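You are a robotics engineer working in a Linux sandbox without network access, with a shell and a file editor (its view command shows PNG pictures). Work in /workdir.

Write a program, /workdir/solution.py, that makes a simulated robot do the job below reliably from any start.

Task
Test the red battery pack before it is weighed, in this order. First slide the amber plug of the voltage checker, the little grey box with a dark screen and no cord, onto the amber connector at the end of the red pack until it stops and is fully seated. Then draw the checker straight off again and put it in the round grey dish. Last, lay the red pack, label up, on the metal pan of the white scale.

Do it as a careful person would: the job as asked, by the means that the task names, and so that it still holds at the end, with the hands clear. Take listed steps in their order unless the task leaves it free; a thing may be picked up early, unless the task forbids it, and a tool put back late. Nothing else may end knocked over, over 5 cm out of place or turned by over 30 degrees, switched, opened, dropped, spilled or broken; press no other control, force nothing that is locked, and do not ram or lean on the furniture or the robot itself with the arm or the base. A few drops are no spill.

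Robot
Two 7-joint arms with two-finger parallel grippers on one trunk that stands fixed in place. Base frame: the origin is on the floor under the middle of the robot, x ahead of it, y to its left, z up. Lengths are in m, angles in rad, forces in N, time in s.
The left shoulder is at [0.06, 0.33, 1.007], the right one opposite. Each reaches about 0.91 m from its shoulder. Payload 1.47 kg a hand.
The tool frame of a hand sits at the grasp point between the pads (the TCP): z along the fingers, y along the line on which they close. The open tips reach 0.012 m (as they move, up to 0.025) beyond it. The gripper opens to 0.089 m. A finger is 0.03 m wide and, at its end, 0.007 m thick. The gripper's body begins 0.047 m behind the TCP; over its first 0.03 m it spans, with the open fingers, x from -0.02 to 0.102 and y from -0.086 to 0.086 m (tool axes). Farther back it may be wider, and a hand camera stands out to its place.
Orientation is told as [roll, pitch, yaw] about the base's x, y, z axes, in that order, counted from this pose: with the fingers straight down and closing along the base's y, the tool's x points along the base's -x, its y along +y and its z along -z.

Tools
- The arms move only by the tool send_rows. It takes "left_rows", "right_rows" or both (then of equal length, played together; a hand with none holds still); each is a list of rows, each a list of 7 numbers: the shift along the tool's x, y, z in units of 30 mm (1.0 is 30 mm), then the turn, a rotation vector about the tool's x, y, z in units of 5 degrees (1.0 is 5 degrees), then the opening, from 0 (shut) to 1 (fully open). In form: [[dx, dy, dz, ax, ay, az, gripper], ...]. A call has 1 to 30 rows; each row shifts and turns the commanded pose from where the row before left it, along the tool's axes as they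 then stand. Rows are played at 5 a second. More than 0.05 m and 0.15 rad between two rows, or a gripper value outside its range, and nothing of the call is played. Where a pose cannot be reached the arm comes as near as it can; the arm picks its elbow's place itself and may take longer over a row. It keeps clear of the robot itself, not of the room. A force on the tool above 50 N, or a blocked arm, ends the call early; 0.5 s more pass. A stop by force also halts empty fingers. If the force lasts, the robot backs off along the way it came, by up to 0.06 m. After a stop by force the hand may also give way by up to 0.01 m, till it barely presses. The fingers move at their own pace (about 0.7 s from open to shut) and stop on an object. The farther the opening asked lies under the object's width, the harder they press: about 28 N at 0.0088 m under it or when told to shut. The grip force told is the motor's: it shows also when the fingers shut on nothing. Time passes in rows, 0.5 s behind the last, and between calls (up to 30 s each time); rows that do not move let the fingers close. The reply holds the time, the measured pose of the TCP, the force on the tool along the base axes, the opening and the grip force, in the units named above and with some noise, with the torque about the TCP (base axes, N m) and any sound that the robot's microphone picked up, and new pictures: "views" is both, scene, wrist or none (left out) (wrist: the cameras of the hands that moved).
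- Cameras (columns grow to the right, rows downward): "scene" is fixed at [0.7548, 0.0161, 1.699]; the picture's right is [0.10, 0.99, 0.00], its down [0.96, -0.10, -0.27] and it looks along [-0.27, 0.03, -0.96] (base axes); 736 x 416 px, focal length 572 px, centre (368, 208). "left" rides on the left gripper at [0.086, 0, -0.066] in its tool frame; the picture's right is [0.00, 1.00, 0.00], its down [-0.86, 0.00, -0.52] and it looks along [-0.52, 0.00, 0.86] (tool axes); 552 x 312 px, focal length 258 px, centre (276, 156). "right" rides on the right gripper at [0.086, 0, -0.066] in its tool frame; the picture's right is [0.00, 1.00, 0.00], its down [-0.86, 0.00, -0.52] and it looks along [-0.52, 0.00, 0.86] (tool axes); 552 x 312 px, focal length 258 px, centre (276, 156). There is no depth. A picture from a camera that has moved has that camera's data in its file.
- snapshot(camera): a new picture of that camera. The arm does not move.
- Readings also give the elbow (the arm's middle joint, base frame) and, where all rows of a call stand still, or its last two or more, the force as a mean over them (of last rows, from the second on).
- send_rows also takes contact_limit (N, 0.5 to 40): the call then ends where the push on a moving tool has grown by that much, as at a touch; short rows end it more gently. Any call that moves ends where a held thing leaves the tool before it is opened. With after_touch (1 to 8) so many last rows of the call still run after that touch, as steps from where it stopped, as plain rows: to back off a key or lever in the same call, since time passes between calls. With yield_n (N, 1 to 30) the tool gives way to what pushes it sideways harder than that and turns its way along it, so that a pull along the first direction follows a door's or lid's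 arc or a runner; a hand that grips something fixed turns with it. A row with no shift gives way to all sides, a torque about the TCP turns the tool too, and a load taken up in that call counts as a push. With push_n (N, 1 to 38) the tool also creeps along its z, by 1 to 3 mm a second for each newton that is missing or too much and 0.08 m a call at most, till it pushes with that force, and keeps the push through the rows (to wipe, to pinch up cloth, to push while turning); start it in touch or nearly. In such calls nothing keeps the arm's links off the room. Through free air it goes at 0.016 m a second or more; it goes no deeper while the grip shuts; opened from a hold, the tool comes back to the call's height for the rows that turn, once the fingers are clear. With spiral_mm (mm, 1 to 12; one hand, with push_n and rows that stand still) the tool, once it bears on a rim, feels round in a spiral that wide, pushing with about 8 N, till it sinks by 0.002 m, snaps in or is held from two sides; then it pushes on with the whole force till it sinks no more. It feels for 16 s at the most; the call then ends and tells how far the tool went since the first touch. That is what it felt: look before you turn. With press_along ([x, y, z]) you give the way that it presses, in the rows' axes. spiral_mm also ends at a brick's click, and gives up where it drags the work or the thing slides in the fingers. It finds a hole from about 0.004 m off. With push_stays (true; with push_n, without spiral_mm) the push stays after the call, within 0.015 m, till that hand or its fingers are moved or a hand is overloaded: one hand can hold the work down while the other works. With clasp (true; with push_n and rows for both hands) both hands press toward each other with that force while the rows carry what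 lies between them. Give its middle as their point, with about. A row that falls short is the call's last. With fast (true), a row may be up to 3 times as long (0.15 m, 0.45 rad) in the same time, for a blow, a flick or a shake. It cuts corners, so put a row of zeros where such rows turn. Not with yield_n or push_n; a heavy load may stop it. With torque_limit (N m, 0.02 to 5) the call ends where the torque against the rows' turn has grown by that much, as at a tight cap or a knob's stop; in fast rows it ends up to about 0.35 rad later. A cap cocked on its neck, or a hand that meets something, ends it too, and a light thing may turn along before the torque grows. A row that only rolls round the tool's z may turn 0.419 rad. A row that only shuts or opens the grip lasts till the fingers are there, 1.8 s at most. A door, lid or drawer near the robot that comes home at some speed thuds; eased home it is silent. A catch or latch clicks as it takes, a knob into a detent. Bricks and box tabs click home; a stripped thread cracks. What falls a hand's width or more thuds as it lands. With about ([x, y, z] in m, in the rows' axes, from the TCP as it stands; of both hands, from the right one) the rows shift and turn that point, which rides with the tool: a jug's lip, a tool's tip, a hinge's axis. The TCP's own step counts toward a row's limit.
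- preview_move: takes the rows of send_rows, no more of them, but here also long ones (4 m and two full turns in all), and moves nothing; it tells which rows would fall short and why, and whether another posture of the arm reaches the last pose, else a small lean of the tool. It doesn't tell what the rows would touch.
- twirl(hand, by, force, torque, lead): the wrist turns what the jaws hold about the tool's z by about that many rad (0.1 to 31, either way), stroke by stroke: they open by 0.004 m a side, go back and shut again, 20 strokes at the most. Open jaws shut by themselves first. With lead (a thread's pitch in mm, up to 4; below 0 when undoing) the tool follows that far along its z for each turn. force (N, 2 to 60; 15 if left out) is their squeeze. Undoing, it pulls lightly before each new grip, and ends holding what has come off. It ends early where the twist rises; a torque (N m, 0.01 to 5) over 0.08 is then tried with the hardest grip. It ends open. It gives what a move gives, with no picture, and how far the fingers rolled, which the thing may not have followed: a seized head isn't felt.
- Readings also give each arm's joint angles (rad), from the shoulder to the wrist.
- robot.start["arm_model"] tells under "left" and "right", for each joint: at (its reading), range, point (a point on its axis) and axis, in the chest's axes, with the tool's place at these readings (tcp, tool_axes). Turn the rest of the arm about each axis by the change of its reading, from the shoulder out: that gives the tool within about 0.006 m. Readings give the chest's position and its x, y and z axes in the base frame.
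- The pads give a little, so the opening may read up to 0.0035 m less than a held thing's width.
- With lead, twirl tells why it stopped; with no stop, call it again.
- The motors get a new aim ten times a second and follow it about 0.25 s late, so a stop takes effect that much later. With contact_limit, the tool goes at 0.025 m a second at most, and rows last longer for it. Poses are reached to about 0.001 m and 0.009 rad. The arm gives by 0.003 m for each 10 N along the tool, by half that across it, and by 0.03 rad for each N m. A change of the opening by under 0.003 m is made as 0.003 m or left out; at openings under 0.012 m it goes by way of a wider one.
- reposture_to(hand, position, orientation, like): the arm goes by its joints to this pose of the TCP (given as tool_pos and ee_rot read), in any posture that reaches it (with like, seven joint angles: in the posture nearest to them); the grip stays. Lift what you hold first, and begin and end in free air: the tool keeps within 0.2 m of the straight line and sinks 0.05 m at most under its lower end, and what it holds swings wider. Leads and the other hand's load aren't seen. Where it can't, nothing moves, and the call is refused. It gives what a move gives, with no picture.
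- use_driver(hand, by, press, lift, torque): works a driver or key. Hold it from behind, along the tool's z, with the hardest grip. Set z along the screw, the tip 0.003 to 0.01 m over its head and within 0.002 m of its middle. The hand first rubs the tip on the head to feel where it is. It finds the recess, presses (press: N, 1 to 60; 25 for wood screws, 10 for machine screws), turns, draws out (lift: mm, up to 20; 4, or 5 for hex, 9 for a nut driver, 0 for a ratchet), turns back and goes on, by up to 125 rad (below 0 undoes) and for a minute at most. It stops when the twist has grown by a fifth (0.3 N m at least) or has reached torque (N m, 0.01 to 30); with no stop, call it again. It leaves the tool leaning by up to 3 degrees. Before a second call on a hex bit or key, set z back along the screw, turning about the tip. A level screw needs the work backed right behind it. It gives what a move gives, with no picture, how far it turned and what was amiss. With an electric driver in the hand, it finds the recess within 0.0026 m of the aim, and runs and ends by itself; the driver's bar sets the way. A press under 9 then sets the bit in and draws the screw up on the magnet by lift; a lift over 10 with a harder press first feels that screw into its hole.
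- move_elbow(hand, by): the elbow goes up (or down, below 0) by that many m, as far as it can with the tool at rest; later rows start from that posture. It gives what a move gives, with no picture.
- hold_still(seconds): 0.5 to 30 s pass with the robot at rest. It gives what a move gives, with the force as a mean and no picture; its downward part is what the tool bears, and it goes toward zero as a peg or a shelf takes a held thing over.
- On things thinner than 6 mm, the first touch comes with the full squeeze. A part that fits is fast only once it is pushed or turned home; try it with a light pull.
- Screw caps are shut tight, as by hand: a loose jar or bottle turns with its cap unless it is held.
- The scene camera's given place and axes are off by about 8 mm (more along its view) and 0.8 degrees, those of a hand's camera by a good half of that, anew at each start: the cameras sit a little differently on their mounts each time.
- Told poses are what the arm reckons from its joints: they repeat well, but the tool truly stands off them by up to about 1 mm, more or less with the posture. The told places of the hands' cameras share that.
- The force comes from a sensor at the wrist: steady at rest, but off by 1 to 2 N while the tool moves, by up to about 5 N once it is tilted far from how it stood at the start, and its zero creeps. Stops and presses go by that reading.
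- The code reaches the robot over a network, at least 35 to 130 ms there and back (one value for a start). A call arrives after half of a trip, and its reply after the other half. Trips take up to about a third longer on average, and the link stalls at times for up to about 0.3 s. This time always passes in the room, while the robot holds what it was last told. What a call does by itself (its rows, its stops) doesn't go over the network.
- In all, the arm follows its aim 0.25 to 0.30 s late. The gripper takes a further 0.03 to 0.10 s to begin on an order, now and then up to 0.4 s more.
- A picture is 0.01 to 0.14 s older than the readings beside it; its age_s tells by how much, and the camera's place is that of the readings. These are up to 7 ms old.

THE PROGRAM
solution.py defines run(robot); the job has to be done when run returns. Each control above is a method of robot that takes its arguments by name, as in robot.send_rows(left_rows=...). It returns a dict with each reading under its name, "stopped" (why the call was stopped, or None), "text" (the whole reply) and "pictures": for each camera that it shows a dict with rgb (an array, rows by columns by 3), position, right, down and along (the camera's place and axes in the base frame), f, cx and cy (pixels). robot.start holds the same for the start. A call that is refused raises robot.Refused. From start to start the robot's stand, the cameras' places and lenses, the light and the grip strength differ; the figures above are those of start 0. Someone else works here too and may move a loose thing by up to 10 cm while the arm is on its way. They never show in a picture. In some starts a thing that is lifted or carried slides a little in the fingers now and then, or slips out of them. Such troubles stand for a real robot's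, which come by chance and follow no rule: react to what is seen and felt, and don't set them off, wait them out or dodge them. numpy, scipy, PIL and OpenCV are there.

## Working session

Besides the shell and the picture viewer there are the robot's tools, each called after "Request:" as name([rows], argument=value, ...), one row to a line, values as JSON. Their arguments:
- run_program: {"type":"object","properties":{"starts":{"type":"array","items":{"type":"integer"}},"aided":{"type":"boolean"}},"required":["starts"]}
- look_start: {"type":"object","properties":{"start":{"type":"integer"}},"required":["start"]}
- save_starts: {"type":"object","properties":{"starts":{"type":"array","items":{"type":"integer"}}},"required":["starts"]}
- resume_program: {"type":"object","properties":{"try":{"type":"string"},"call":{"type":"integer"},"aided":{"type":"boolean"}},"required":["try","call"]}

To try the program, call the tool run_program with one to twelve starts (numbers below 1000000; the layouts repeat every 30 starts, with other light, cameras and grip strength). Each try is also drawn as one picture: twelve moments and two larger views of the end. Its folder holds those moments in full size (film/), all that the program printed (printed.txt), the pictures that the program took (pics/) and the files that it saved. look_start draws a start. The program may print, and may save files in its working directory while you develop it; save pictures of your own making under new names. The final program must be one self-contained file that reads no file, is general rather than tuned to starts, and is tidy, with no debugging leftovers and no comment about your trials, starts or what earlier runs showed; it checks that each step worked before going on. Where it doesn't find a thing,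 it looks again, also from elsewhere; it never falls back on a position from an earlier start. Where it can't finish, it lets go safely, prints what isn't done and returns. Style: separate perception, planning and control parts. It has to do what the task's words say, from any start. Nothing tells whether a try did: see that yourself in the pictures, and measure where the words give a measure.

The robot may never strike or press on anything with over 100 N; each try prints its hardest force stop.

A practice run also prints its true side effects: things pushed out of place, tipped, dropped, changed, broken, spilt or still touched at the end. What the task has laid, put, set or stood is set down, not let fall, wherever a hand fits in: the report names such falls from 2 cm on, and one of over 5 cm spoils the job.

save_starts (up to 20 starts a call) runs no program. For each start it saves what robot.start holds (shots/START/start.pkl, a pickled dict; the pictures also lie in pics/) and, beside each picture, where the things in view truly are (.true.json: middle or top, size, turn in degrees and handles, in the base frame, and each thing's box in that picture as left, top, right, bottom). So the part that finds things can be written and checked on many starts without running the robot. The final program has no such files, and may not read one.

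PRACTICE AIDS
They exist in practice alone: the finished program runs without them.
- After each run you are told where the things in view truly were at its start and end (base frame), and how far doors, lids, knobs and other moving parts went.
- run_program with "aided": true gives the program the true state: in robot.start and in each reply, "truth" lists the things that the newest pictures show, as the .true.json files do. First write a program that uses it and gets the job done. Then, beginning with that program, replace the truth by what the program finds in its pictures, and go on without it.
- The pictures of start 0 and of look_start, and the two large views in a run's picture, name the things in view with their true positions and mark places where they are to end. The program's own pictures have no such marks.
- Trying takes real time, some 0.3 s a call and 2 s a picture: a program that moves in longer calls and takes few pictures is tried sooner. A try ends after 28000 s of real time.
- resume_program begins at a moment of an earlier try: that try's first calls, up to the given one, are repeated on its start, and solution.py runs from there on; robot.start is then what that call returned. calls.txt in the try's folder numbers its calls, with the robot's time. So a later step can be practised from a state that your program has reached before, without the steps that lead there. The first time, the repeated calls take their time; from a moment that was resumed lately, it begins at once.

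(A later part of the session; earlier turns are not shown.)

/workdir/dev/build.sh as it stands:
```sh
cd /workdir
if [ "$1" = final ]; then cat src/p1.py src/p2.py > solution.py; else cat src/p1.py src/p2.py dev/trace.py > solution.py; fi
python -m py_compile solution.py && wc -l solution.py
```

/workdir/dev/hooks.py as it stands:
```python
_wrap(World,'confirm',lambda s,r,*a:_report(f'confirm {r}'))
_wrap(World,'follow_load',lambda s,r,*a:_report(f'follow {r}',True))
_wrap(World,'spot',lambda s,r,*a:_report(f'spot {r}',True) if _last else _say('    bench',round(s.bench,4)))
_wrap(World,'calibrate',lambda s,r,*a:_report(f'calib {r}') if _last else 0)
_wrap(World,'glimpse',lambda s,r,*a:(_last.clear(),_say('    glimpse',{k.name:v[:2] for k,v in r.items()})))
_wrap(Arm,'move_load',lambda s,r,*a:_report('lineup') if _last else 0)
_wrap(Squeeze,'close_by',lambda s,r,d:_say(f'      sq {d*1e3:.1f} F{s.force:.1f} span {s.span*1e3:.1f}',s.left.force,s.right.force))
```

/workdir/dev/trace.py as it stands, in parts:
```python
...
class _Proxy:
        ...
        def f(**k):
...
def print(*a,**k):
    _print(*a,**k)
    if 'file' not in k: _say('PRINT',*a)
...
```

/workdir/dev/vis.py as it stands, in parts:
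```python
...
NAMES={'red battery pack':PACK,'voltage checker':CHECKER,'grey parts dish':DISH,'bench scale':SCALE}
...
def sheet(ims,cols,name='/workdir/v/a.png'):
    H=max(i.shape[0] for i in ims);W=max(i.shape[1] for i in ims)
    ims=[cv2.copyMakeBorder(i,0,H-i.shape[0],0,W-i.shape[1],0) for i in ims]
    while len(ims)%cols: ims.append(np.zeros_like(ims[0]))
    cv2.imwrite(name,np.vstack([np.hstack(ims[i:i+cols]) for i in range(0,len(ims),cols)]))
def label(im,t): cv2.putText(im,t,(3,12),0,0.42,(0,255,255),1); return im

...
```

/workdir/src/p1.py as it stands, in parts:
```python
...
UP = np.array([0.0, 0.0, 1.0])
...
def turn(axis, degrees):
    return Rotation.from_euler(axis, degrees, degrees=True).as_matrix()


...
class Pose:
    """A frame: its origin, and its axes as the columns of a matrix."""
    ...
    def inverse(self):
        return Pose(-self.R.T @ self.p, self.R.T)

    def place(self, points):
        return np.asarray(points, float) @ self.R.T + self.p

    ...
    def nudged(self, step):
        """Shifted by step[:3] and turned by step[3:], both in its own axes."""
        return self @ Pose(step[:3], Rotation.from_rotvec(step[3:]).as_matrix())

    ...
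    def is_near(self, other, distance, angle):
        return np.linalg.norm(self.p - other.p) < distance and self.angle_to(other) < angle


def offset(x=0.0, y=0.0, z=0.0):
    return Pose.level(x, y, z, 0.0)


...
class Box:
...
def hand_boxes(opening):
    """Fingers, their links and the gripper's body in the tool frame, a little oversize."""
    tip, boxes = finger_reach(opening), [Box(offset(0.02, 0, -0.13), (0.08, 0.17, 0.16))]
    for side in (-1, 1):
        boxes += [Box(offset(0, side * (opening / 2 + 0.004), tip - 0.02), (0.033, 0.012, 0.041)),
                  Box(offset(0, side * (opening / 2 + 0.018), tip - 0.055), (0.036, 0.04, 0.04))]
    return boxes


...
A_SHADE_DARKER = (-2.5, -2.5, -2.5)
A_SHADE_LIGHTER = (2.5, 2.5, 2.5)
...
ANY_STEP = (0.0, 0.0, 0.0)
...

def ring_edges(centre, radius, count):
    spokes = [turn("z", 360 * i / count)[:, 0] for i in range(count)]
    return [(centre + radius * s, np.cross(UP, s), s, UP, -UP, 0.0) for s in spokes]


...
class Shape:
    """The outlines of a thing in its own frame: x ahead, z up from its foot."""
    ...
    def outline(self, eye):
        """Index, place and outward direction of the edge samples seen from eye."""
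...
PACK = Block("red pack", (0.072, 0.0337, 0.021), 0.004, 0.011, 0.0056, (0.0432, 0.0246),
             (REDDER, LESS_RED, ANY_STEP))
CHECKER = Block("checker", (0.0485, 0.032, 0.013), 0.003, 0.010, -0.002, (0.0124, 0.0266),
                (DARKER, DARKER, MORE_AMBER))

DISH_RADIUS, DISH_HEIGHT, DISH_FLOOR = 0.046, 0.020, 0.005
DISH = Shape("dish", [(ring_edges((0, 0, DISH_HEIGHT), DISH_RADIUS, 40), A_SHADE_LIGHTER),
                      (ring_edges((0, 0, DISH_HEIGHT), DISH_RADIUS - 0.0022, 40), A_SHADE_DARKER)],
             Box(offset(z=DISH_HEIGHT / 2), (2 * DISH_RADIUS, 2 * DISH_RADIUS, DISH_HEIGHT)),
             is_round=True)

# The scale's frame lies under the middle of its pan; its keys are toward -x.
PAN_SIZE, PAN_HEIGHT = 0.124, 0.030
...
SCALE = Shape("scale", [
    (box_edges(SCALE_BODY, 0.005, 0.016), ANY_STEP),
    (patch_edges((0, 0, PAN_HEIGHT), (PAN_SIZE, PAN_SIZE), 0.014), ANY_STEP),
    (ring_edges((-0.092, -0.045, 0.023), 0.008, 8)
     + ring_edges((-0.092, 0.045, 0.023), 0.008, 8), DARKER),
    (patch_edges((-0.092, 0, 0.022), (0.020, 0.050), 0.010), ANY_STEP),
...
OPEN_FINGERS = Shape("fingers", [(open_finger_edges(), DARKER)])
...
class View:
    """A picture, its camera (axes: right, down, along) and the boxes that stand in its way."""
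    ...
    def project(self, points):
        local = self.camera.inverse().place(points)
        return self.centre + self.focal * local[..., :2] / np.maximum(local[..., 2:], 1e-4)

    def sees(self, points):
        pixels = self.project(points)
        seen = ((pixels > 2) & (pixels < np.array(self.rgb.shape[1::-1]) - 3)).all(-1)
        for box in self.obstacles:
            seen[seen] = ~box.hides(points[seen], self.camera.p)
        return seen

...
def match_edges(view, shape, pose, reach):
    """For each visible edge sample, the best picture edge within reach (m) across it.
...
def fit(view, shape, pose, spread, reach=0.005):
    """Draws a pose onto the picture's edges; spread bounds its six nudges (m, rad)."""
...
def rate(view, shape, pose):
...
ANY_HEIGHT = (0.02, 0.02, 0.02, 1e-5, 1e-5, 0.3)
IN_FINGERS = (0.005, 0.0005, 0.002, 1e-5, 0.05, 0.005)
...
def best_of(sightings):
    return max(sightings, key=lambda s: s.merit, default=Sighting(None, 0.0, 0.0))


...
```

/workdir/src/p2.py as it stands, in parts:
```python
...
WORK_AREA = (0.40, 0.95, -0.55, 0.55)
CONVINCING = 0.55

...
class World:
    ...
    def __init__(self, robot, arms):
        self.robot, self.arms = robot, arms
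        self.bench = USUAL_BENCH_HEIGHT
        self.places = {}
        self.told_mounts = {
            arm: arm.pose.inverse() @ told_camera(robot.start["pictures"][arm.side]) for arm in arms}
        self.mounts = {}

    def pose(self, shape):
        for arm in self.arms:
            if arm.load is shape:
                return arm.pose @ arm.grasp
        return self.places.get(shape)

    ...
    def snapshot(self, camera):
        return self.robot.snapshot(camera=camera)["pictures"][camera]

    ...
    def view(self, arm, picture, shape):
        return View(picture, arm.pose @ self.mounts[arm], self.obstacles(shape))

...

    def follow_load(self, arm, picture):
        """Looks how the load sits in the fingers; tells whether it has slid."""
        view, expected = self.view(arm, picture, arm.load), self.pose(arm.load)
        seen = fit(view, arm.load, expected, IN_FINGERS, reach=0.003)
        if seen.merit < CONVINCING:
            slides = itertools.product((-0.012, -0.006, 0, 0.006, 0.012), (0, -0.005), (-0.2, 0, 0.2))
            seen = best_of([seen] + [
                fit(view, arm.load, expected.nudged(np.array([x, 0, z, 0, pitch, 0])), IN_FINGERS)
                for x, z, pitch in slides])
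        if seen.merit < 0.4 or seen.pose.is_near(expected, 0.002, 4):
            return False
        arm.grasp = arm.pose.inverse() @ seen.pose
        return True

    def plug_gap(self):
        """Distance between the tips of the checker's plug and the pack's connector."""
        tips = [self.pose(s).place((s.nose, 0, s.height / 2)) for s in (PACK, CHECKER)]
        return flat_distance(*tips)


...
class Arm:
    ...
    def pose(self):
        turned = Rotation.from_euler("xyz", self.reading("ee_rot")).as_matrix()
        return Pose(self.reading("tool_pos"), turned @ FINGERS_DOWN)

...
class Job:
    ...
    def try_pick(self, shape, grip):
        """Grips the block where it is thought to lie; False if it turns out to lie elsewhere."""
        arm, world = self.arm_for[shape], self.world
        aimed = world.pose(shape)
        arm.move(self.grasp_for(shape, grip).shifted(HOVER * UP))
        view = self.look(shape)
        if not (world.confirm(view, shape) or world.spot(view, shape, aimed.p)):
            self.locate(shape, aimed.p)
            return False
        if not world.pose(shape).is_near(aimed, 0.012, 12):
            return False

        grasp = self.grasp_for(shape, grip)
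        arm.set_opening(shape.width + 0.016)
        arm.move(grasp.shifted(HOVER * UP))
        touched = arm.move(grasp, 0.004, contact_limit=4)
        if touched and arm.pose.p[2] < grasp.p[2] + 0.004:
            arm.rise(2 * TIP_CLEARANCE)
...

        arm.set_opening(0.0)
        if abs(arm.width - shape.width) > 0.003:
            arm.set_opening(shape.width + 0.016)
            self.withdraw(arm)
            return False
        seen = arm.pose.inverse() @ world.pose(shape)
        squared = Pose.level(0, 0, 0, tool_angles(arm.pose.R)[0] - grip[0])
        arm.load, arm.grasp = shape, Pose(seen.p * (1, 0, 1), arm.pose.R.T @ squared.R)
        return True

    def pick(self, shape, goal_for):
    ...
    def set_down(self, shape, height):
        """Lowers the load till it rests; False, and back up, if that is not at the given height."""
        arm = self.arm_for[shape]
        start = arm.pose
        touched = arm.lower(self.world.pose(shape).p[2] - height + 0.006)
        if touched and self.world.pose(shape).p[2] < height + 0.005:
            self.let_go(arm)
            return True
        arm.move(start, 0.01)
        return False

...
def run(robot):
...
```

```bash
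cd /workdir; grep -v " sq " runs/012_start1/trace.txt | cut -c1-190 | head -120; grep " sq " runs/012_start1/trace.txt | cut -c1-60 | awk '{printf "%s %s %s; ", $3,$4,$6}'
```

```text
   0.0 # 0 clear_hands
   0.0 # 0 survey
   7.6     glimpse {'red pack': array([ 0.7206, -0.0985]), 'scale': array([ 0.6646, -0.3117]), 'checker': array([0.6203, 0.074 ]), 'dish': array([0.5949, 0.1754])}
   7.6 # 3 locate scale [ 0.6646 -0.3117  0.75  ]
  13.8     v0 calib True fingers n28 s1.00 sh1.00 (5.0 -2.4 -1.5 h0.3 p0.4 r-0.3) d (0.0 0.0 -0.0 h0.0 p0.2 r0.0) 
  13.8     v1 confirm True scale n11 s0.76 sh1.00 (661.9 -309.9 748.6 h-0.1 p-0.0 r-0.0) d (0.0 0.0 -0.0 h0.0 p-0.0 r-0.0) err [-2.1  0.2 -1.4] tilt0 yaw-90.0
  13.8     bench 0.7486
  13.8 # 6 locate red pack [ 0.7206 -0.0985  0.75  ]
  17.1     v2 confirm True red pack n21 s0.88 sh1.00 (715.9 -99.9 748.6 h179.9 p0.0 r-0.0) d (-0.1 0.0 -0.0 h-0.1 p0.0 r-0.0) err [-0.6  0.1 -1.4] tilt90 yaw-90.0
  17.1     bench 0.7486
  19.7 # 10 locate dish [0.5949 0.1754 0.75  ]
  22.1     v3 calib True fingers n28 s0.94 sh1.00 (1.8 4.1 0.8 h-0.2 p0.0 r-0.0) d (0.0 -0.1 0.0 h-0.1 p-0.1 r-0.1) 
  22.1     v4 spot False dish n5 s0.49 sh1.00 (590.5 170.4 749.5 h0.0 p0.0 r-0.0) d (1.6 -1.1 0.9 h0.0 p0.0 r-0.0) err [ 0.5  0.4 -0.5] tilt0 yaw-90.0
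  24.5     glimpse {'dish': array([0.5949, 0.1758])}
  27.9     v5 spot False dish n5 s0.50 sh1.00 (590.5 170.8 749.4 h-0.0 p0.0 r0.0) d (1.6 -1.0 0.8 h-0.0 p0.0 r0.0) err [ 0.5  0.8 -0.6] tilt0 yaw-90.0
  30.3     v6 confirm True dish n6 s0.67 sh1.00 (590.2 170.0 748.8 h0.0 p-0.0 r-0.0) d (0.0 -0.1 0.0 h0.0 p-0.0 r-0.0) err [ 0.2 -0.  -1.2] tilt0 yaw-90.0
  30.3     bench 0.7488
  30.3 # 21 locate checker [0.6203 0.074  0.75  ]
  33.4     v7 confirm True checker n21 s0.88 sh1.00 (616.8 70.3 748.8 h-0.0 p-0.0 r-0.0) d (0.2 -0.2 0.0 h0.2 p-0.0 r-0.0) err [ 0.8  0.3 -1.2] tilt90 yaw-90.0
  33.4     bench 0.7488
  36.1 # 25 plug_in
  36.1 # 25 shift checker (610.2 41.3 748.8 h-90.0 p0.0 r0.0)
  36.1 # 26 try_pick checker (180, 0)
  39.6     v8 confirm True checker n1 s0.88 sh1.00 (615.0 70.1 748.8 h-0.2 p0.0 r-0.0) d (-1.7 -0.2 0.0 h-0.2 p0.0 r-0.0) err [-1.   0.1 -1.2] tilt90 yaw-90.0
  45.0     v9 confirm True checker n1 s0.74 sh1.00 (615.1 69.7 748.8 h-0.1 p0.0 r-0.0) d (0.1 -0.4 0.0 h0.1 p0.0 r-0.0) err [-0.9 -0.3 -1.2] tilt90 yaw-90.0
  46.9 # 33 carry checker (610.2 41.3 748.8 h-90.0 p0.0 r0.0)
  51.5     v10 follow False checker n1 s0.65 sh0.70 (609.9 41.1 759.9 h-89.5 p-0.2 r-0.1) d (-0.2 0.0 0.5 h0.0 p-0.5 r-0.0) err [-0.   0.1 -0. ] tilt90 yaw-179.0
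  51.5 # 36 set_down checker 0.7487773591698011
  53.8   # 37 send_rows stopped: stopped in row 8 (left hand): the force on the tool changed by as much as was asked; the commanded pose now lies on the row's line, as far along as th heard:
  59.7 # 41 hold_at red pack (610.2 -70.0 748.8 h90.0 p0.0 r0.0)
  59.7 # 41 shift red pack (610.2 -70.0 748.8 h90.0 p0.0 r0.0)
  59.7 # 42 try_pick red pack (0, 0)
  63.4     v11 confirm False red pack n1 s0.06 sh1.00 (715.8 -97.5 748.8 h176.4 p-0.0 r-0.0) d (0.2 -2.3 0.0 h-3.6 p-0.0 r-0.0) err [69.3 22.8 -1.2] tilt90 yaw-93.0
  63.4     v12 confirm True red pack n21 s0.89 sh0.87 (650.6 -118.3 748.8 h177.4 p-0.0 r0.0) d (-1.2 -0.3 -0.0 h0.1 p-0.0 r0.0) err [ 4.1  2.  -1.2] tilt90 yaw-93.0
  63.4     bench 0.7488
  63.4 # 45 try_pick red pack (0, 0)
  65.8     v13 confirm False red pack n1 s0.47 sh1.00 (654.1 -124.6 748.8 h175.9 p-0.0 r-0.0) d (-3.8 6.2 -0.0 h-1.6 p-0.0 r-0.0) err [18.6 -1.2 -1.2] tilt90 yaw-94.0
  65.8     v14 confirm True red pack n21 s0.94 sh1.00 (633.3 -123.1 748.8 h175.9 p-0.0 r-0.0) d (0.2 0.0 0.0 h0.0 p-0.0 r-0.0) err [-2.2  0.3 -1.2] tilt90 yaw-94.0
  65.8     bench 0.7488
  65.8 # 48 try_pick red pack (0, 0)
  67.9     v15 confirm True red pack n1 s0.95 sh1.00 (633.4 -122.8 748.8 h175.8 p-0.0 r-0.0) d (-0.1 -0.4 0.0 h-0.1 p-0.0 r-0.0) err [-2.1  0.6 -1.2] tilt90 yaw-94.0
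  73.3     v16 confirm True red pack n1 s0.95 sh0.86 (634.1 -123.1 748.8 h175.9 p-0.0 r-0.0) d (-0.7 0.3 0.0 h0.1 p-0.0 r-0.0) err [-1.4  0.3 -1.2] tilt90 yaw-94.0
  75.2 # 55 carry red pack (610.2 -70.0 748.8 h90.0 p0.0 r0.0)
  79.8     v17 follow False red pack n1 s0.75 sh0.62 (610.3 -69.8 758.4 h90.2 p-1.2 r-0.1) d (0.8 -0.2 -0.3 h0.2 p-1.1 r0.0) err [-0.7  0.7 -1.5] tilt90 yaw180.0
  79.8 # 58 set_down red pack 0.7487773591698011
  82.0   # 59 send_rows stopped: stopped in row 7 (right hand): the force on the tool changed by as much as was asked; the commanded pose now lies on the row's line, as far along as t heard:
  86.0 # 62 try_pick red pack (0, 12.0)
  88.1     v18 confirm True red pack n1 s0.91 sh1.00 (610.4 -69.5 748.8 h90.2 p-0.0 r-0.0) d (0.9 0.2 0.0 h0.1 p-0.0 r-0.0) err [-0.6  2.  -1.2] tilt90 yaw-180.0
  94.6     v19 confirm True red pack n1 s0.75 sh1.00 (610.6 -70.2 748.8 h90.2 p-0.0 r0.0) d (-0.7 -0.1 0.0 h0.0 p-0.0 r0.0) err [-0.5  1.3 -1.2] tilt90 yaw-180.0
  96.0 # 69 hold_at checker (610.0 41.0 748.8 h-89.8 p0.0 r0.0)
  96.0 # 69 try_pick checker (0, 12.0)
 100.3     v20 confirm True checker n1 s0.85 sh1.00 (610.1 39.9 748.8 h-89.5 p0.0 r-0.0) d (0.9 -0.4 0.0 h-0.0 p0.0 r-0.0) err [ 0.2 -1.1 -1.2] tilt90 yaw-179.0
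 105.8     v21 confirm True checker n1 s0.81 sh1.00 (610.7 39.6 748.8 h-90.0 p0.0 r-0.0) d (0.4 0.6 -0.0 h-0.5 p0.0 r-0.0) err [ 0.7 -1.4 -1.2] tilt90 yaw-179.0
 107.2 # 76 line_up
 109.6     v22 follow False checker n1 s0.60 sh0.71 (610.6 30.4 752.2 h-89.9 p-0.9 r-0.0) d (0.9 0.2 -0.6 h-0.0 p-0.9 r-0.0) err [ 0.7 -2.6 -1.8] tilt90 yaw-180.0
 111.3     v23 lineup red pack n1 s0.73 sh0.12 (611.6 -72.7 748.8 h90.2 p-0.0 r0.0) d (-2.4 -1.2 0.0 h0.0 p-0.0 r0.0) err [ 0.6 -1.2 -1.2] tilt90 yaw-180.0
 111.3     v24 follow False checker n31 s0.54 sh0.71 (612.2 18.9 752.2 h-89.7 p-1.2 r-0.0) d (-4.6 0.4 4.2 h0.1 p-1.2 r-0.0) err [ 0.2 -3.1 -1.7] tilt90 yaw-180.0
 112.7     v25 lineup red pack n1 s0.96 sh0.09 (611.1 -73.3 748.8 h90.2 p-0.0 r0.0) d (-0.6 0.5 -0.0 h0.0 p-0.0 r-0.0) err [ 0.1 -1.8 -1.2] tilt90 yaw-180.0
 112.7     v26 follow False checker n1 s0.56 sh0.71 (611.3 19.6 751.7 h-89.7 p-1.2 r-0.0) d (1.1 0.3 -0.7 h0.1 p-1.2 r-0.0) err [ 0.3 -2.4 -1.2] tilt90 yaw-180.0
 114.4     v27 lineup red pack n1 s0.79 sh0.08 (611.1 -73.4 748.8 h90.2 p-0.0 r-0.0) d (-0.2 -0.0 0.0 h-0.0 p-0.0 r-0.0) err [ 0.1 -1.9 -1.2] tilt90 yaw-180.0
 124.3   # 95 send_rows stopped:  heard: snap
 133.5 PRINT Plug pressed home: snap True, screen glow 0.19
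 133.5 # 106 draw_off
 141.5   # 114 send_rows stopped:  heard: pop
 143.0     v28 follow True checker n1 s0.63 sh0.73 (610.9 37.4 754.4 h-90.0 p1.3 r-0.0) d (-1.8 0.5 1.4 h-0.3 p1.7 r-0.0) err [0.9 0.4 0.3] tilt90 yaw-179.0
 143.0     v29 follow False red pack n1 s0.76 sh0.73 (610.2 -79.3 749.3 h90.5 p-0.5 r-0.0) d (0.3 0.3 0.4 h0.3 p-0.7 r-0.0) err [-0.8  1.2 -0.7] tilt90 yaw-180.0
 143.0 # 117 deliver checker dish
 143.0 # 117 carry checker (590.2 173.3 753.8 h-90.0 p0.0 r0.0)
 147.0     v30 follow False checker n1 s0.74 sh0.73 (590.3 175.0 779.7 h-90.2 p0.5 r-0.1) d (-1.5 -0.2 0.8 h-0.1 p0.2 r-0.0) err [0.3 1.  1.6] tilt91 yaw-180.0
 147.0     v31 confirm False dish n1 s0.47 sh0.66 (590.4 169.0 748.8 h0.0 p-0.0 r-0.0) d (0.1 -0.9 0.0 h0.0 p-0.0 r-0.0) err [ 0.4 -1.  -1.2] tilt0 yaw-90.0
 147.0     v32 confirm False dish n6 s0.47 sh0.66 (590.4 169.0 748.8 h0.0 p-0.0 r-0.0) d (1.4 -2.5 0.0 h0.0 p-0.0 r-0.0) err [ 0.4 -1.  -1.2] tilt0 yaw-90.0
 147.0     bench 0.7488
 147.0 PRINT Setback: the dish is not where it was
 147.0 # 120 clear_hands
 151.4   # 121 send_rows stopped: stopped in row 17 (left hand): the force on the tool changed by as much as was asked; the commanded pose now lies on the row's line, as far along as t heard
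 157.3   # 125 send_rows stopped: stopped in row 3 (right hand): the force on the tool changed by as much as was asked; the commanded pose now lies on the row's line, as far along as t heard
 161.3 # 128 survey
 166.4     glimpse {'red pack': array([ 0.6148, -0.0772]), 'scale': array([ 0.6646, -0.312 ]), 'checker': array([0.5941, 0.1792]), 'dish': array([0.5954, 0.1756])}
 166.4 # 131 locate scale [ 0.6619 -0.3099  0.7486]
 172.3     v33 confirm True scale n11 s0.79 sh1.00 (661.7 -310.4 748.8 h-0.1 p-0.0 r-0.0) d (0.0 -0.0 -0.0 h-0.0 p-0.0 r-0.0) err [-2.3 -0.3 -1.2] tilt0 yaw-90.0
 172.3     bench 0.7488
 172.3 # 134 locate red pack [ 0.611  -0.0794  0.7488]
 175.3     v34 confirm True red pack n21 s0.80 sh1.00 (610.0 -80.6 748.8 h90.0 p-0.0 r0.0) d (0.0 0.0 0.0 h-0.0 p-0.0 r0.0) err [-2.  -0.1 -1.2] tilt90 yaw-180.0
 175.3     bench 0.7488
 178.6 # 138 locate dish [0.5902 0.17   0.7488]
 181.3     v35 spot False dish n5 s0.55 sh1.00 (590.9 170.3 749.6 h-0.0 p0.0 r-0.0) d (-1.3 0.3 0.8 h-0.0 p0.0 r-0.0) err [-0.1  0.3 -0.4] tilt0 yaw-90.0
 183.6     glimpse {'dish': array([0.5954, 0.1756])}
 186.9     v36 spot False dish n5 s0.53 sh1.00 (591.0 170.2 749.7 h0.0 p0.0 r-0.0) d (-2.4 0.5 0.9 h0.0 p0.0 r-0.0) err [-0.   0.2 -0.3] tilt0 yaw-90.0
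 189.2     v37 confirm True dish n6 s0.73 sh1.00 (590.9 169.5 748.8 h0.0 p-0.0 r-0.0) d (0.0 -0.2 0.0 h-0.0 p-0.0 r-0.0) err [-0.1 -0.5 -1.2] tilt0 yaw-90.0
 189.2     bench 0.7488
 189.2 # 149 locate checker [0.5907 0.1733 0.7538]
 191.6     v38 confirm True checker n21 s0.81 sh1.00 (590.5 173.2 753.8 h-89.9 p-0.0 r0.0) d (0.1 0.0 0.0 h0.0 p-0.0 r0.0) err [0.5 0.2 1.8] tilt90 yaw-180.0
 191.6     bench 0.7488
 194.1 # 153 deliver checker dish
 194.1 # 153 locate dish [0.5909 0.1695 0.7488]
 196.7     v39 spot False dish n5 s0.55 sh1.00 (590.8 170.2 750.0 h0.0 p0.0 r-0.0) d (-2.1 0.7 1.2 h0.0 p0.0 r-0.0) err [-0.2  0.2 -0. ] tilt0 yaw-90.0
 199.0     glimpse {'dish': array([0.5954, 0.1756])}
 202.4     v40 spot False dish n5 s0.51 sh1.00 (591.0 170.4 749.4 h-0.0 p-0.0 r-0.0) d (-2.4 0.8 0.6 h-0.0 p-0.0 r-0.0) err [-0.   0.4 -0.6] tilt0 yaw-90.0
 204.7     v41 confirm True dish n6 s0.72 sh1.00 (590.3 169.5 748.8 h-0.0 p-0.0 r-0.0) d (0.0 -0.2 0.0 h-0.0 p-0.0 r-0.0) err [-0.7 -0.5 -1.2] tilt0 yaw-90.0
 204.7     bench 0.7488
 204.7 # 164 locate checker [0.5903 0.1695 0.7488]
 207.1     v42 confirm True checker n21 s0.78 sh1.00 (590.7 172.9 753.8 h-89.9 p0.0 r-0.0) d (0.1 0.0 0.0 h-0.1 p0.0 r-0.0) err [ 0.7 -0.1  1.8] tilt90 yaw-180.0
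 207.1     bench 0.7488
 209.7 # 168 deliver red pack scale
 209.7 # 169 try_pick red pack (180, 0)
 214.6     v43 confirm True red pack n1 s0.94 sh1.00 (610.9 -80.5 748.8 h90.1 p-0.0 r-0.0) d (0.1 -0.9 0.0 h0.1 p-0.0 r-0.0) err [-1.1 -0.  -1.2] tilt90 yaw-180.0
 220.2     v44 confirm True red pack n1 s0.78 sh0.94 (611.2 -80.2 748.8 h90.3 p-0.0 r-0.0) d (0.3 -0.3 0.0 h0.2 p-0.0 r-0.0) err [-0.8  0.3 -1.2] tilt90 yaw-180.0
 222.2 # 176 carry red pack (661.7 -315.9 778.8 h90.2 p0.0 r0.0)
 227.4     v45 follow True red pack n1 s0.84 sh0.72 (660.8 -316.5 790.2 h90.2 p5.0 r-0.0) d (-0.0 -0.0 0.3 h-0.0 p5.0 r-0.0) err [-0.2 -0.1  3.7] tilt91 yaw-180.0
 227.4     v46 confirm True scale n1 s0.88 sh0.83 (662.8 -310.0 748.8 h0.2 p0.0 r-0.0) d (1.1 0.4 0.0 h0.3 p0.0 r-0.0) err [-1.2 -0.1 -1.2] tilt0 yaw-90.0
 227.4 # 179 carry red pack (662.8 -315.5 778.8 h90.2 p0.0 r0.0)
 229.8     v47 follow False red pack n1 s0.83 sh0.72 (663.1 -315.2 788.7 h90.2 p-0.5 r0.1) d (0.1 0.1 -0.1 h-0.1 p-0.4 r-0.0) err [-0.9  1.3  4.8] tilt86 yaw-180.0
 229.8     v48 confirm True scale n1 s0.92 sh0.80 (663.0 -309.7 748.8 h0.1 p0.0 r-0.0) d (0.2 0.3 0.0 h-0.1 p0.0 r-0.0) err [-1.   0.2 -1.2] tilt0 yaw-90.0
 229.8 # 182 set_down red pack 0.7787773591698012
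 231.6   # 183 send_rows stopped: stopped in row 5 (right hand): the force on the tool changed by as much as was asked; the commanded pose now lies on the row's line, as far along as t heard
 232.9 # 184 carry red pack (663.0 -315.2 778.8 h90.3 p0.0 r0.0)
 235.1     v49 follow False red pack n1 s0.82 sh0.73 (662.7 -315.1 788.8 h90.2 p-0.4 r-0.0) d (0.1 -0.0 0.1 h-0.0 p-0.3 r-0.0) err [-0.3  1.4  4.8] tilt86 yaw-180.0
 235.1     v50 confirm True scale n1 s0.93 sh0.80 (663.1 -309.8 748.8 h0.1 p0.0 r-0.0) d (0.2 -0.1 0.0 h-0.0 p0.0 r-0.0) err [-0.9  0.2 -1.2] tilt0 yaw-90.0
 235.1 # 187 set_down red pack 0.7787773591698012
 236.8   # 188 send_rows stopped: stopped in row 5 (right hand): the force on the tool changed by as much as was asked; the commanded pose now lies on the row's line, as far along as t heard
1.5 F0.3 87.1; 1.5 F3.1 87.0; 1.5 F4.3 86.9; 1.5 F6.0 86.8; 1.5 F7.8 86.7; 1.5 F9.2 86.5; 1.5 F10.3 86.5; 1.5 F12.5 86.3; 1.5 F13.5 86.3; 1.5 F15.2 86.2; 1.5 F17.0 85.5; 1.5 F18.9 85.4; 1.5 F20.5 84.9; 1.5 F21.7 84.7; -3.0 F18.9 84.7; -3.0 F15.6 85.4; -3.0 F11.7 85.5; -3.0 F8.6 85.0; -3.0 F5.4 85.4; -2.1 F2.9 85.4; -1.2 F1.9 85.1; -1.5 F0.9 85.1; -1.5 F-2.9 85.5; -1.5 F-4.1 85.5; -1.5 F-6.0 85.6; -1.5 F-7.3 85.6; -1.5 F-8.9 85.6; -1.5 F-10.4 86.0; -1.5 F0.0 106.6; 
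```

View /workdir/runs/012_start1/film.png

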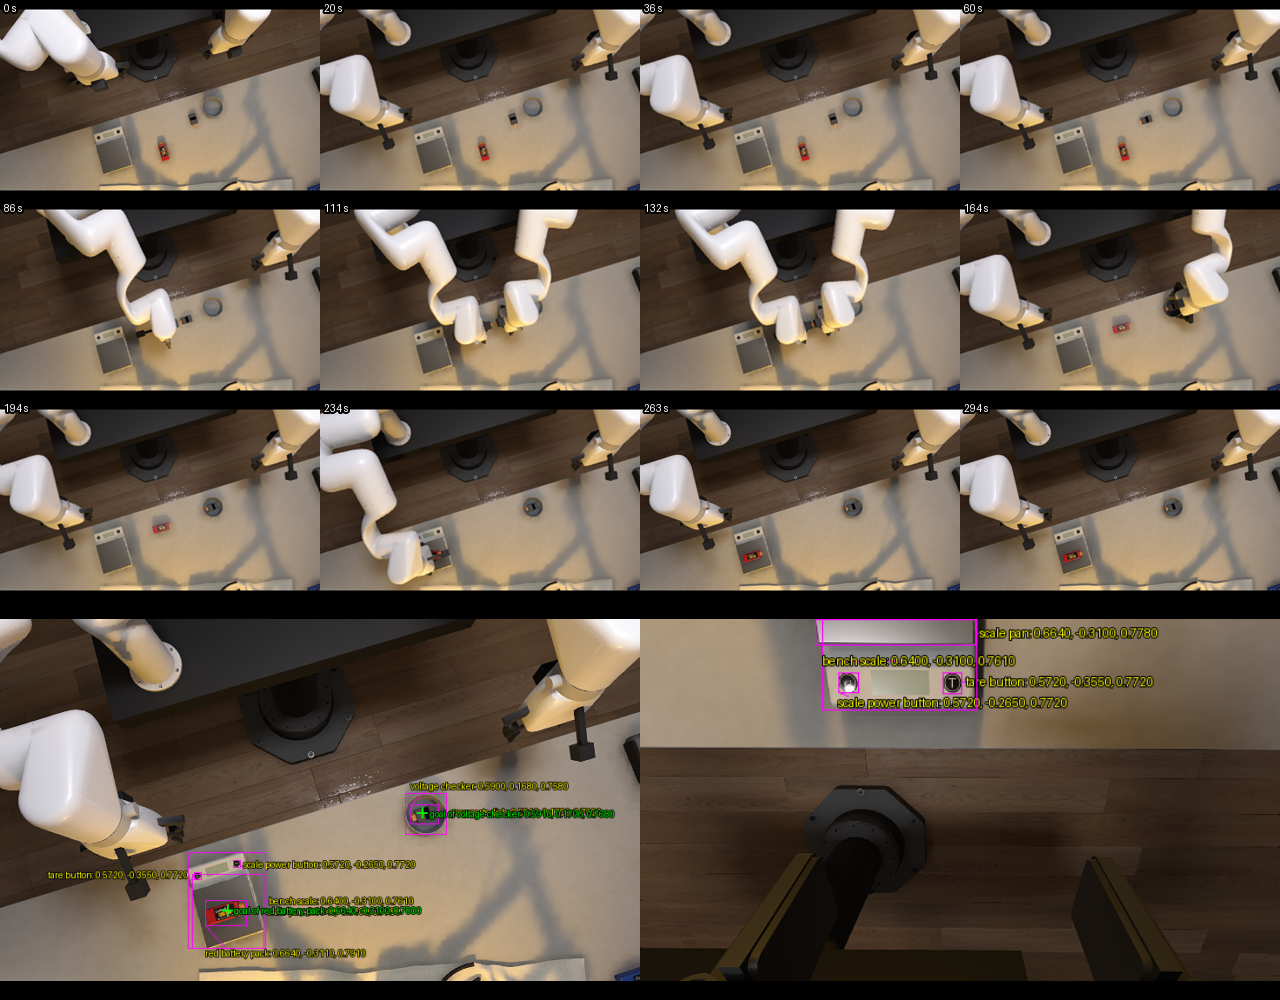

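```bash
cd /workdir; cat >> dev/vis.py <<'E'
SH={s.name:s for s in(PACK,CHECKER,DISH,SCALE,OPEN_FINGERS)}
_cache={}
def load(run):
    if run not in _cache:
        if len(_cache)>2:_cache.clear()
        _cache[run]=pickle.load(open(f'/workdir/runs/{run}/log.pkl','rb'))
    return _cache[run]
def getview(run,i):
    D=load(run);e=D['views'][i];r=D['log'][e['shot']][2];pic=list(r['pictures'].values())[0]
    return View(pic,Pose(*e['camera']),[Box(Pose(p,R),s) for p,R,s in e['boxes']]),SH[e['shape']],e,{NAMES[k]:v for k,v in (r.get('truth') or {}).items()}
def ps(p):
    a=Rotation.from_matrix(p.R).as_euler('ZYX',degrees=True); return f"({p.p[0]*1e3:.1f} {p.p[1]*1e3:.1f} {p.p[2]*1e3:.1f} h{a[0]:.1f} p{a[1]:.1f} r{a[2]:.1f})"
def draw2(view,shape,pose,size=400,pad=14):
    i,p,a=shape.outline(pose.inverse().place(view.camera.p)); px=view.project(pose.place(p)); ok=view.sees(pose.place(p))
    wh=np.array(view.rgb.shape[1::-1]);lo=np.clip(px.min(0)-pad,0,wh-40).astype(int);hi=np.maximum(np.minimum(px.max(0)+pad,wh).astype(int),lo+40)
    sc=min(size/(hi-lo))
    im=cv2.resize((255*(view.rgb[lo[1]:hi[1],lo[0]:hi[0],::-1]/255)**0.65).astype(np.uint8),None,fx=sc,fy=sc,interpolation=cv2.INTER_CUBIC)
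    m=match_edges(view,shape,pose,.0008);sup={}
    if m is not None:
        sl=np.maximum(1,.0007*np.linalg.norm(m[3][:,:3],axis=1));sup=dict(zip(m[0],m[2]*np.exp(-.5*(m[1]/sl)**4)))
    for k,q,o in zip(i,px,ok):
        s=sup.get(k,0);cv2.circle(im,tuple(np.round(((q-lo+.5)*sc-.5)*8).astype(int).tolist()),12,((0,255,0) if s>.6 else (0,255,255) if s>.25 else (255,120,0)) if o else(255,0,255),-1,cv2.LINE_AA,3)
    return im
E
cat > dev/show.py <<'E'
exec(open('/workdir/dev/vis.py').read())
ims=[];run=None
for a in sys.argv[1:]:
    if '_' in a: run=a;continue
    full=a.endswith('f');st=a.endswith('s');i=int(a.rstrip('fs'));v,sh,e,T=getview(run,i);p=Pose(*e['start' if st else 'pose'])
    ims.append(label(draw2(v,sh,p,pad=400 if full else 14),f"{run[4:]} v{a} {e['tag']} {rate(v,sh,p).score:.2f}"))
sheet(ims,min(4,len(ims)))
E
python dev/show.py 012_start1 4 6 31 10 17 22 23 24s 28 30 45 45s
```

```text
(no output)
```

View /workdir/v/a.png

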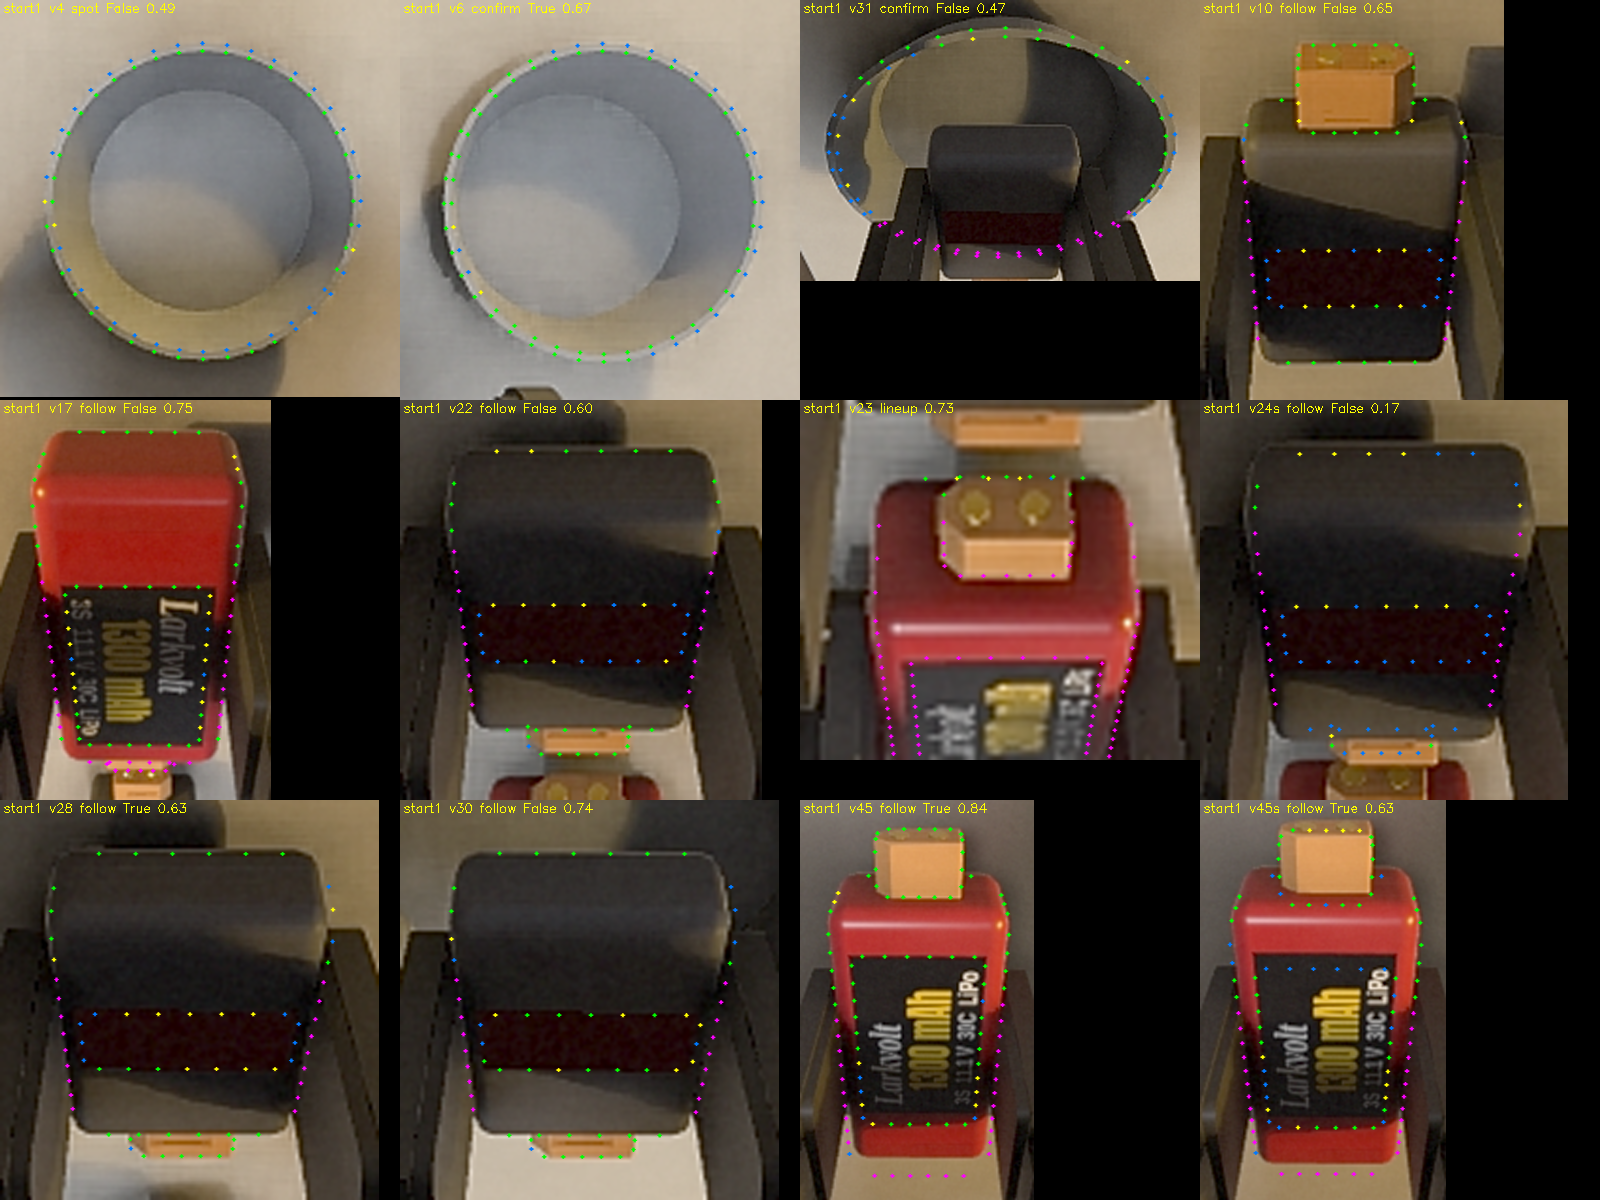

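```bash
cd /workdir; python - <<'E'
s=open('src/p1.py').read()
s=s.replace("[Box(offset(0.02, 0, -0.13), (0.08, 0.17, 0.16))]","[Box(offset(0, 0, -0.13), (0.06, 0.17, 0.165))]")
s=s.replace('''def ring_edges(centre, radius, count):
    spokes = [turn("z", 360 * i / count)[:, 0] for i in range(count)]
    return [(centre + radius * s, np.cross(UP, s), s, UP, -UP, 0.0) for s in spokes]
''','''def ring_edges(centre, radius, count, wall=0.0):
    """Samples of a level circle, at the foot of a wall of this slope if one is given."""
    spokes = [turn("z", 360 * i / count)[:, 0] for i in range(count)]
    return [(centre + radius * s, np.cross(UP, s), s, UP - wall * s, -UP, 0.0) for s in spokes]
''')
a=s.index("DISH_RADIUS, DISH_HEIGHT");b=s.index("# The scale's frame")
s=s[:a]+'''DISH_RADIUS, DISH_HEIGHT, DISH_FLOOR = 0.046, 0.020, 0.002
DISH = Shape("dish", [
    (ring_edges((0, 0, DISH_HEIGHT), DISH_RADIUS, 20), A_SHADE_LIGHTER),
    (ring_edges((0, 0, DISH_HEIGHT), DISH_RADIUS - 0.0022, 40), A_SHADE_DARKER),
    (ring_edges((0, 0, DISH_FLOOR), 0.0347, 40, wall=2.0), ANY_STEP),
], Box(offset(z=DISH_HEIGHT / 2), (2 * DISH_RADIUS, 2 * DISH_RADIUS, DISH_HEIGHT)), is_round=True)

'''+s[b:]
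open('src/p1.py','w').write(s)
s=open('src/p2.py').read()
a=s.index("    def follow_load");b=s.index("    def plug_gap")
s=s[:a]+'''    def note_grasp(self, arm):
        """Keeps how a load looks that has just been gripped, to tell later slides by."""
        view = self.view(arm, self.snapshot(arm.side), arm.load)
        seen = fit(view, arm.load, self.pose(arm.load), IN_FINGERS, reach=0.003)
        self.semblance[arm] = self.pose(arm.load).inverse() @ seen.pose

    def follow_load(self, arm, picture):
        """Looks how the load sits in the fingers; tells whether it has slid."""
        view, expected = self.view(arm, picture, arm.load), self.pose(arm.load) @ self.semblance[arm]
        unmoved = fit(view, arm.load, expected, IN_FINGERS, reach=0.002)
        slides = itertools.product(np.linspace(-0.015, 0.015, 7), (0, -0.005), (-0.2, 0, 0.2))
        slid = best_of(fit(view, arm.load, expected.nudged(np.array([x, 0, z, 0, pitch, 0])), IN_FINGERS)
                       for x, z, pitch in slides)
        seen = slid if slid.merit > unmoved.merit + 0.08 else unmoved
        if seen.merit < 0.4 or seen.pose.is_near(expected, 0.002, 5):
            return False
        arm.grasp = arm.pose.inverse() @ seen.pose @ self.semblance[arm].inverse()
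        return True

'''+s[b:]
s=s.replace("        self.mounts = {}\n","        self.mounts = {}\n        self.semblance = {}\n")
s=s.replace("arm.pose.R.T @ squared.R)\n","arm.pose.R.T @ squared.R)\n        world.note_grasp(arm)\n")
s=s.replace("self.world.pose(shape).p[2] < height + 0.005","self.world.pose(shape).p[2] < height + 0.008")
s=s.replace("if not world.pose(shape).is_near(aimed, 0.012, 12):","if not world.pose(shape).is_near(aimed, 0.006, 4):")
s=s.replace("CONVINCING = 0.55","CONVINCING = 0.5")
open('src/p2.py','w').write(s)
E
echo "_wrap(World,'note_grasp',lambda s,r,*a:_report('grasp'))" >> dev/hooks.py
cat > dev/t11.py <<'E'
exec(open('/workdir/dev/vis.py').read())
for i in (4,5,6,31,35,37):
    v,sh,e,T=getview('012_start1',i);p=Pose(*e['pose']);f=fit(v,sh,p,ANY_HEIGHT);print(i,round(f.score,2),ps(f.pose))
E
python dev/t11.py; sh dev/build.sh
```

```text
4 0.66 (590.4 170.5 750.0 h0.0 p0.0 r0.0)
5 0.68 (590.4 170.9 749.8 h0.0 p0.0 r0.0)
6 0.7 (590.2 170.1 749.1 h0.0 p-0.0 r0.0)
31 0.58 (588.9 172.0 752.0 h0.0 p-0.0 r0.0)
35 0.67 (590.9 170.3 750.0 h-0.0 p0.0 r0.0)
37 0.75 (590.9 169.8 749.3 h0.0 p-0.0 r0.0)
1173 solution.py
```

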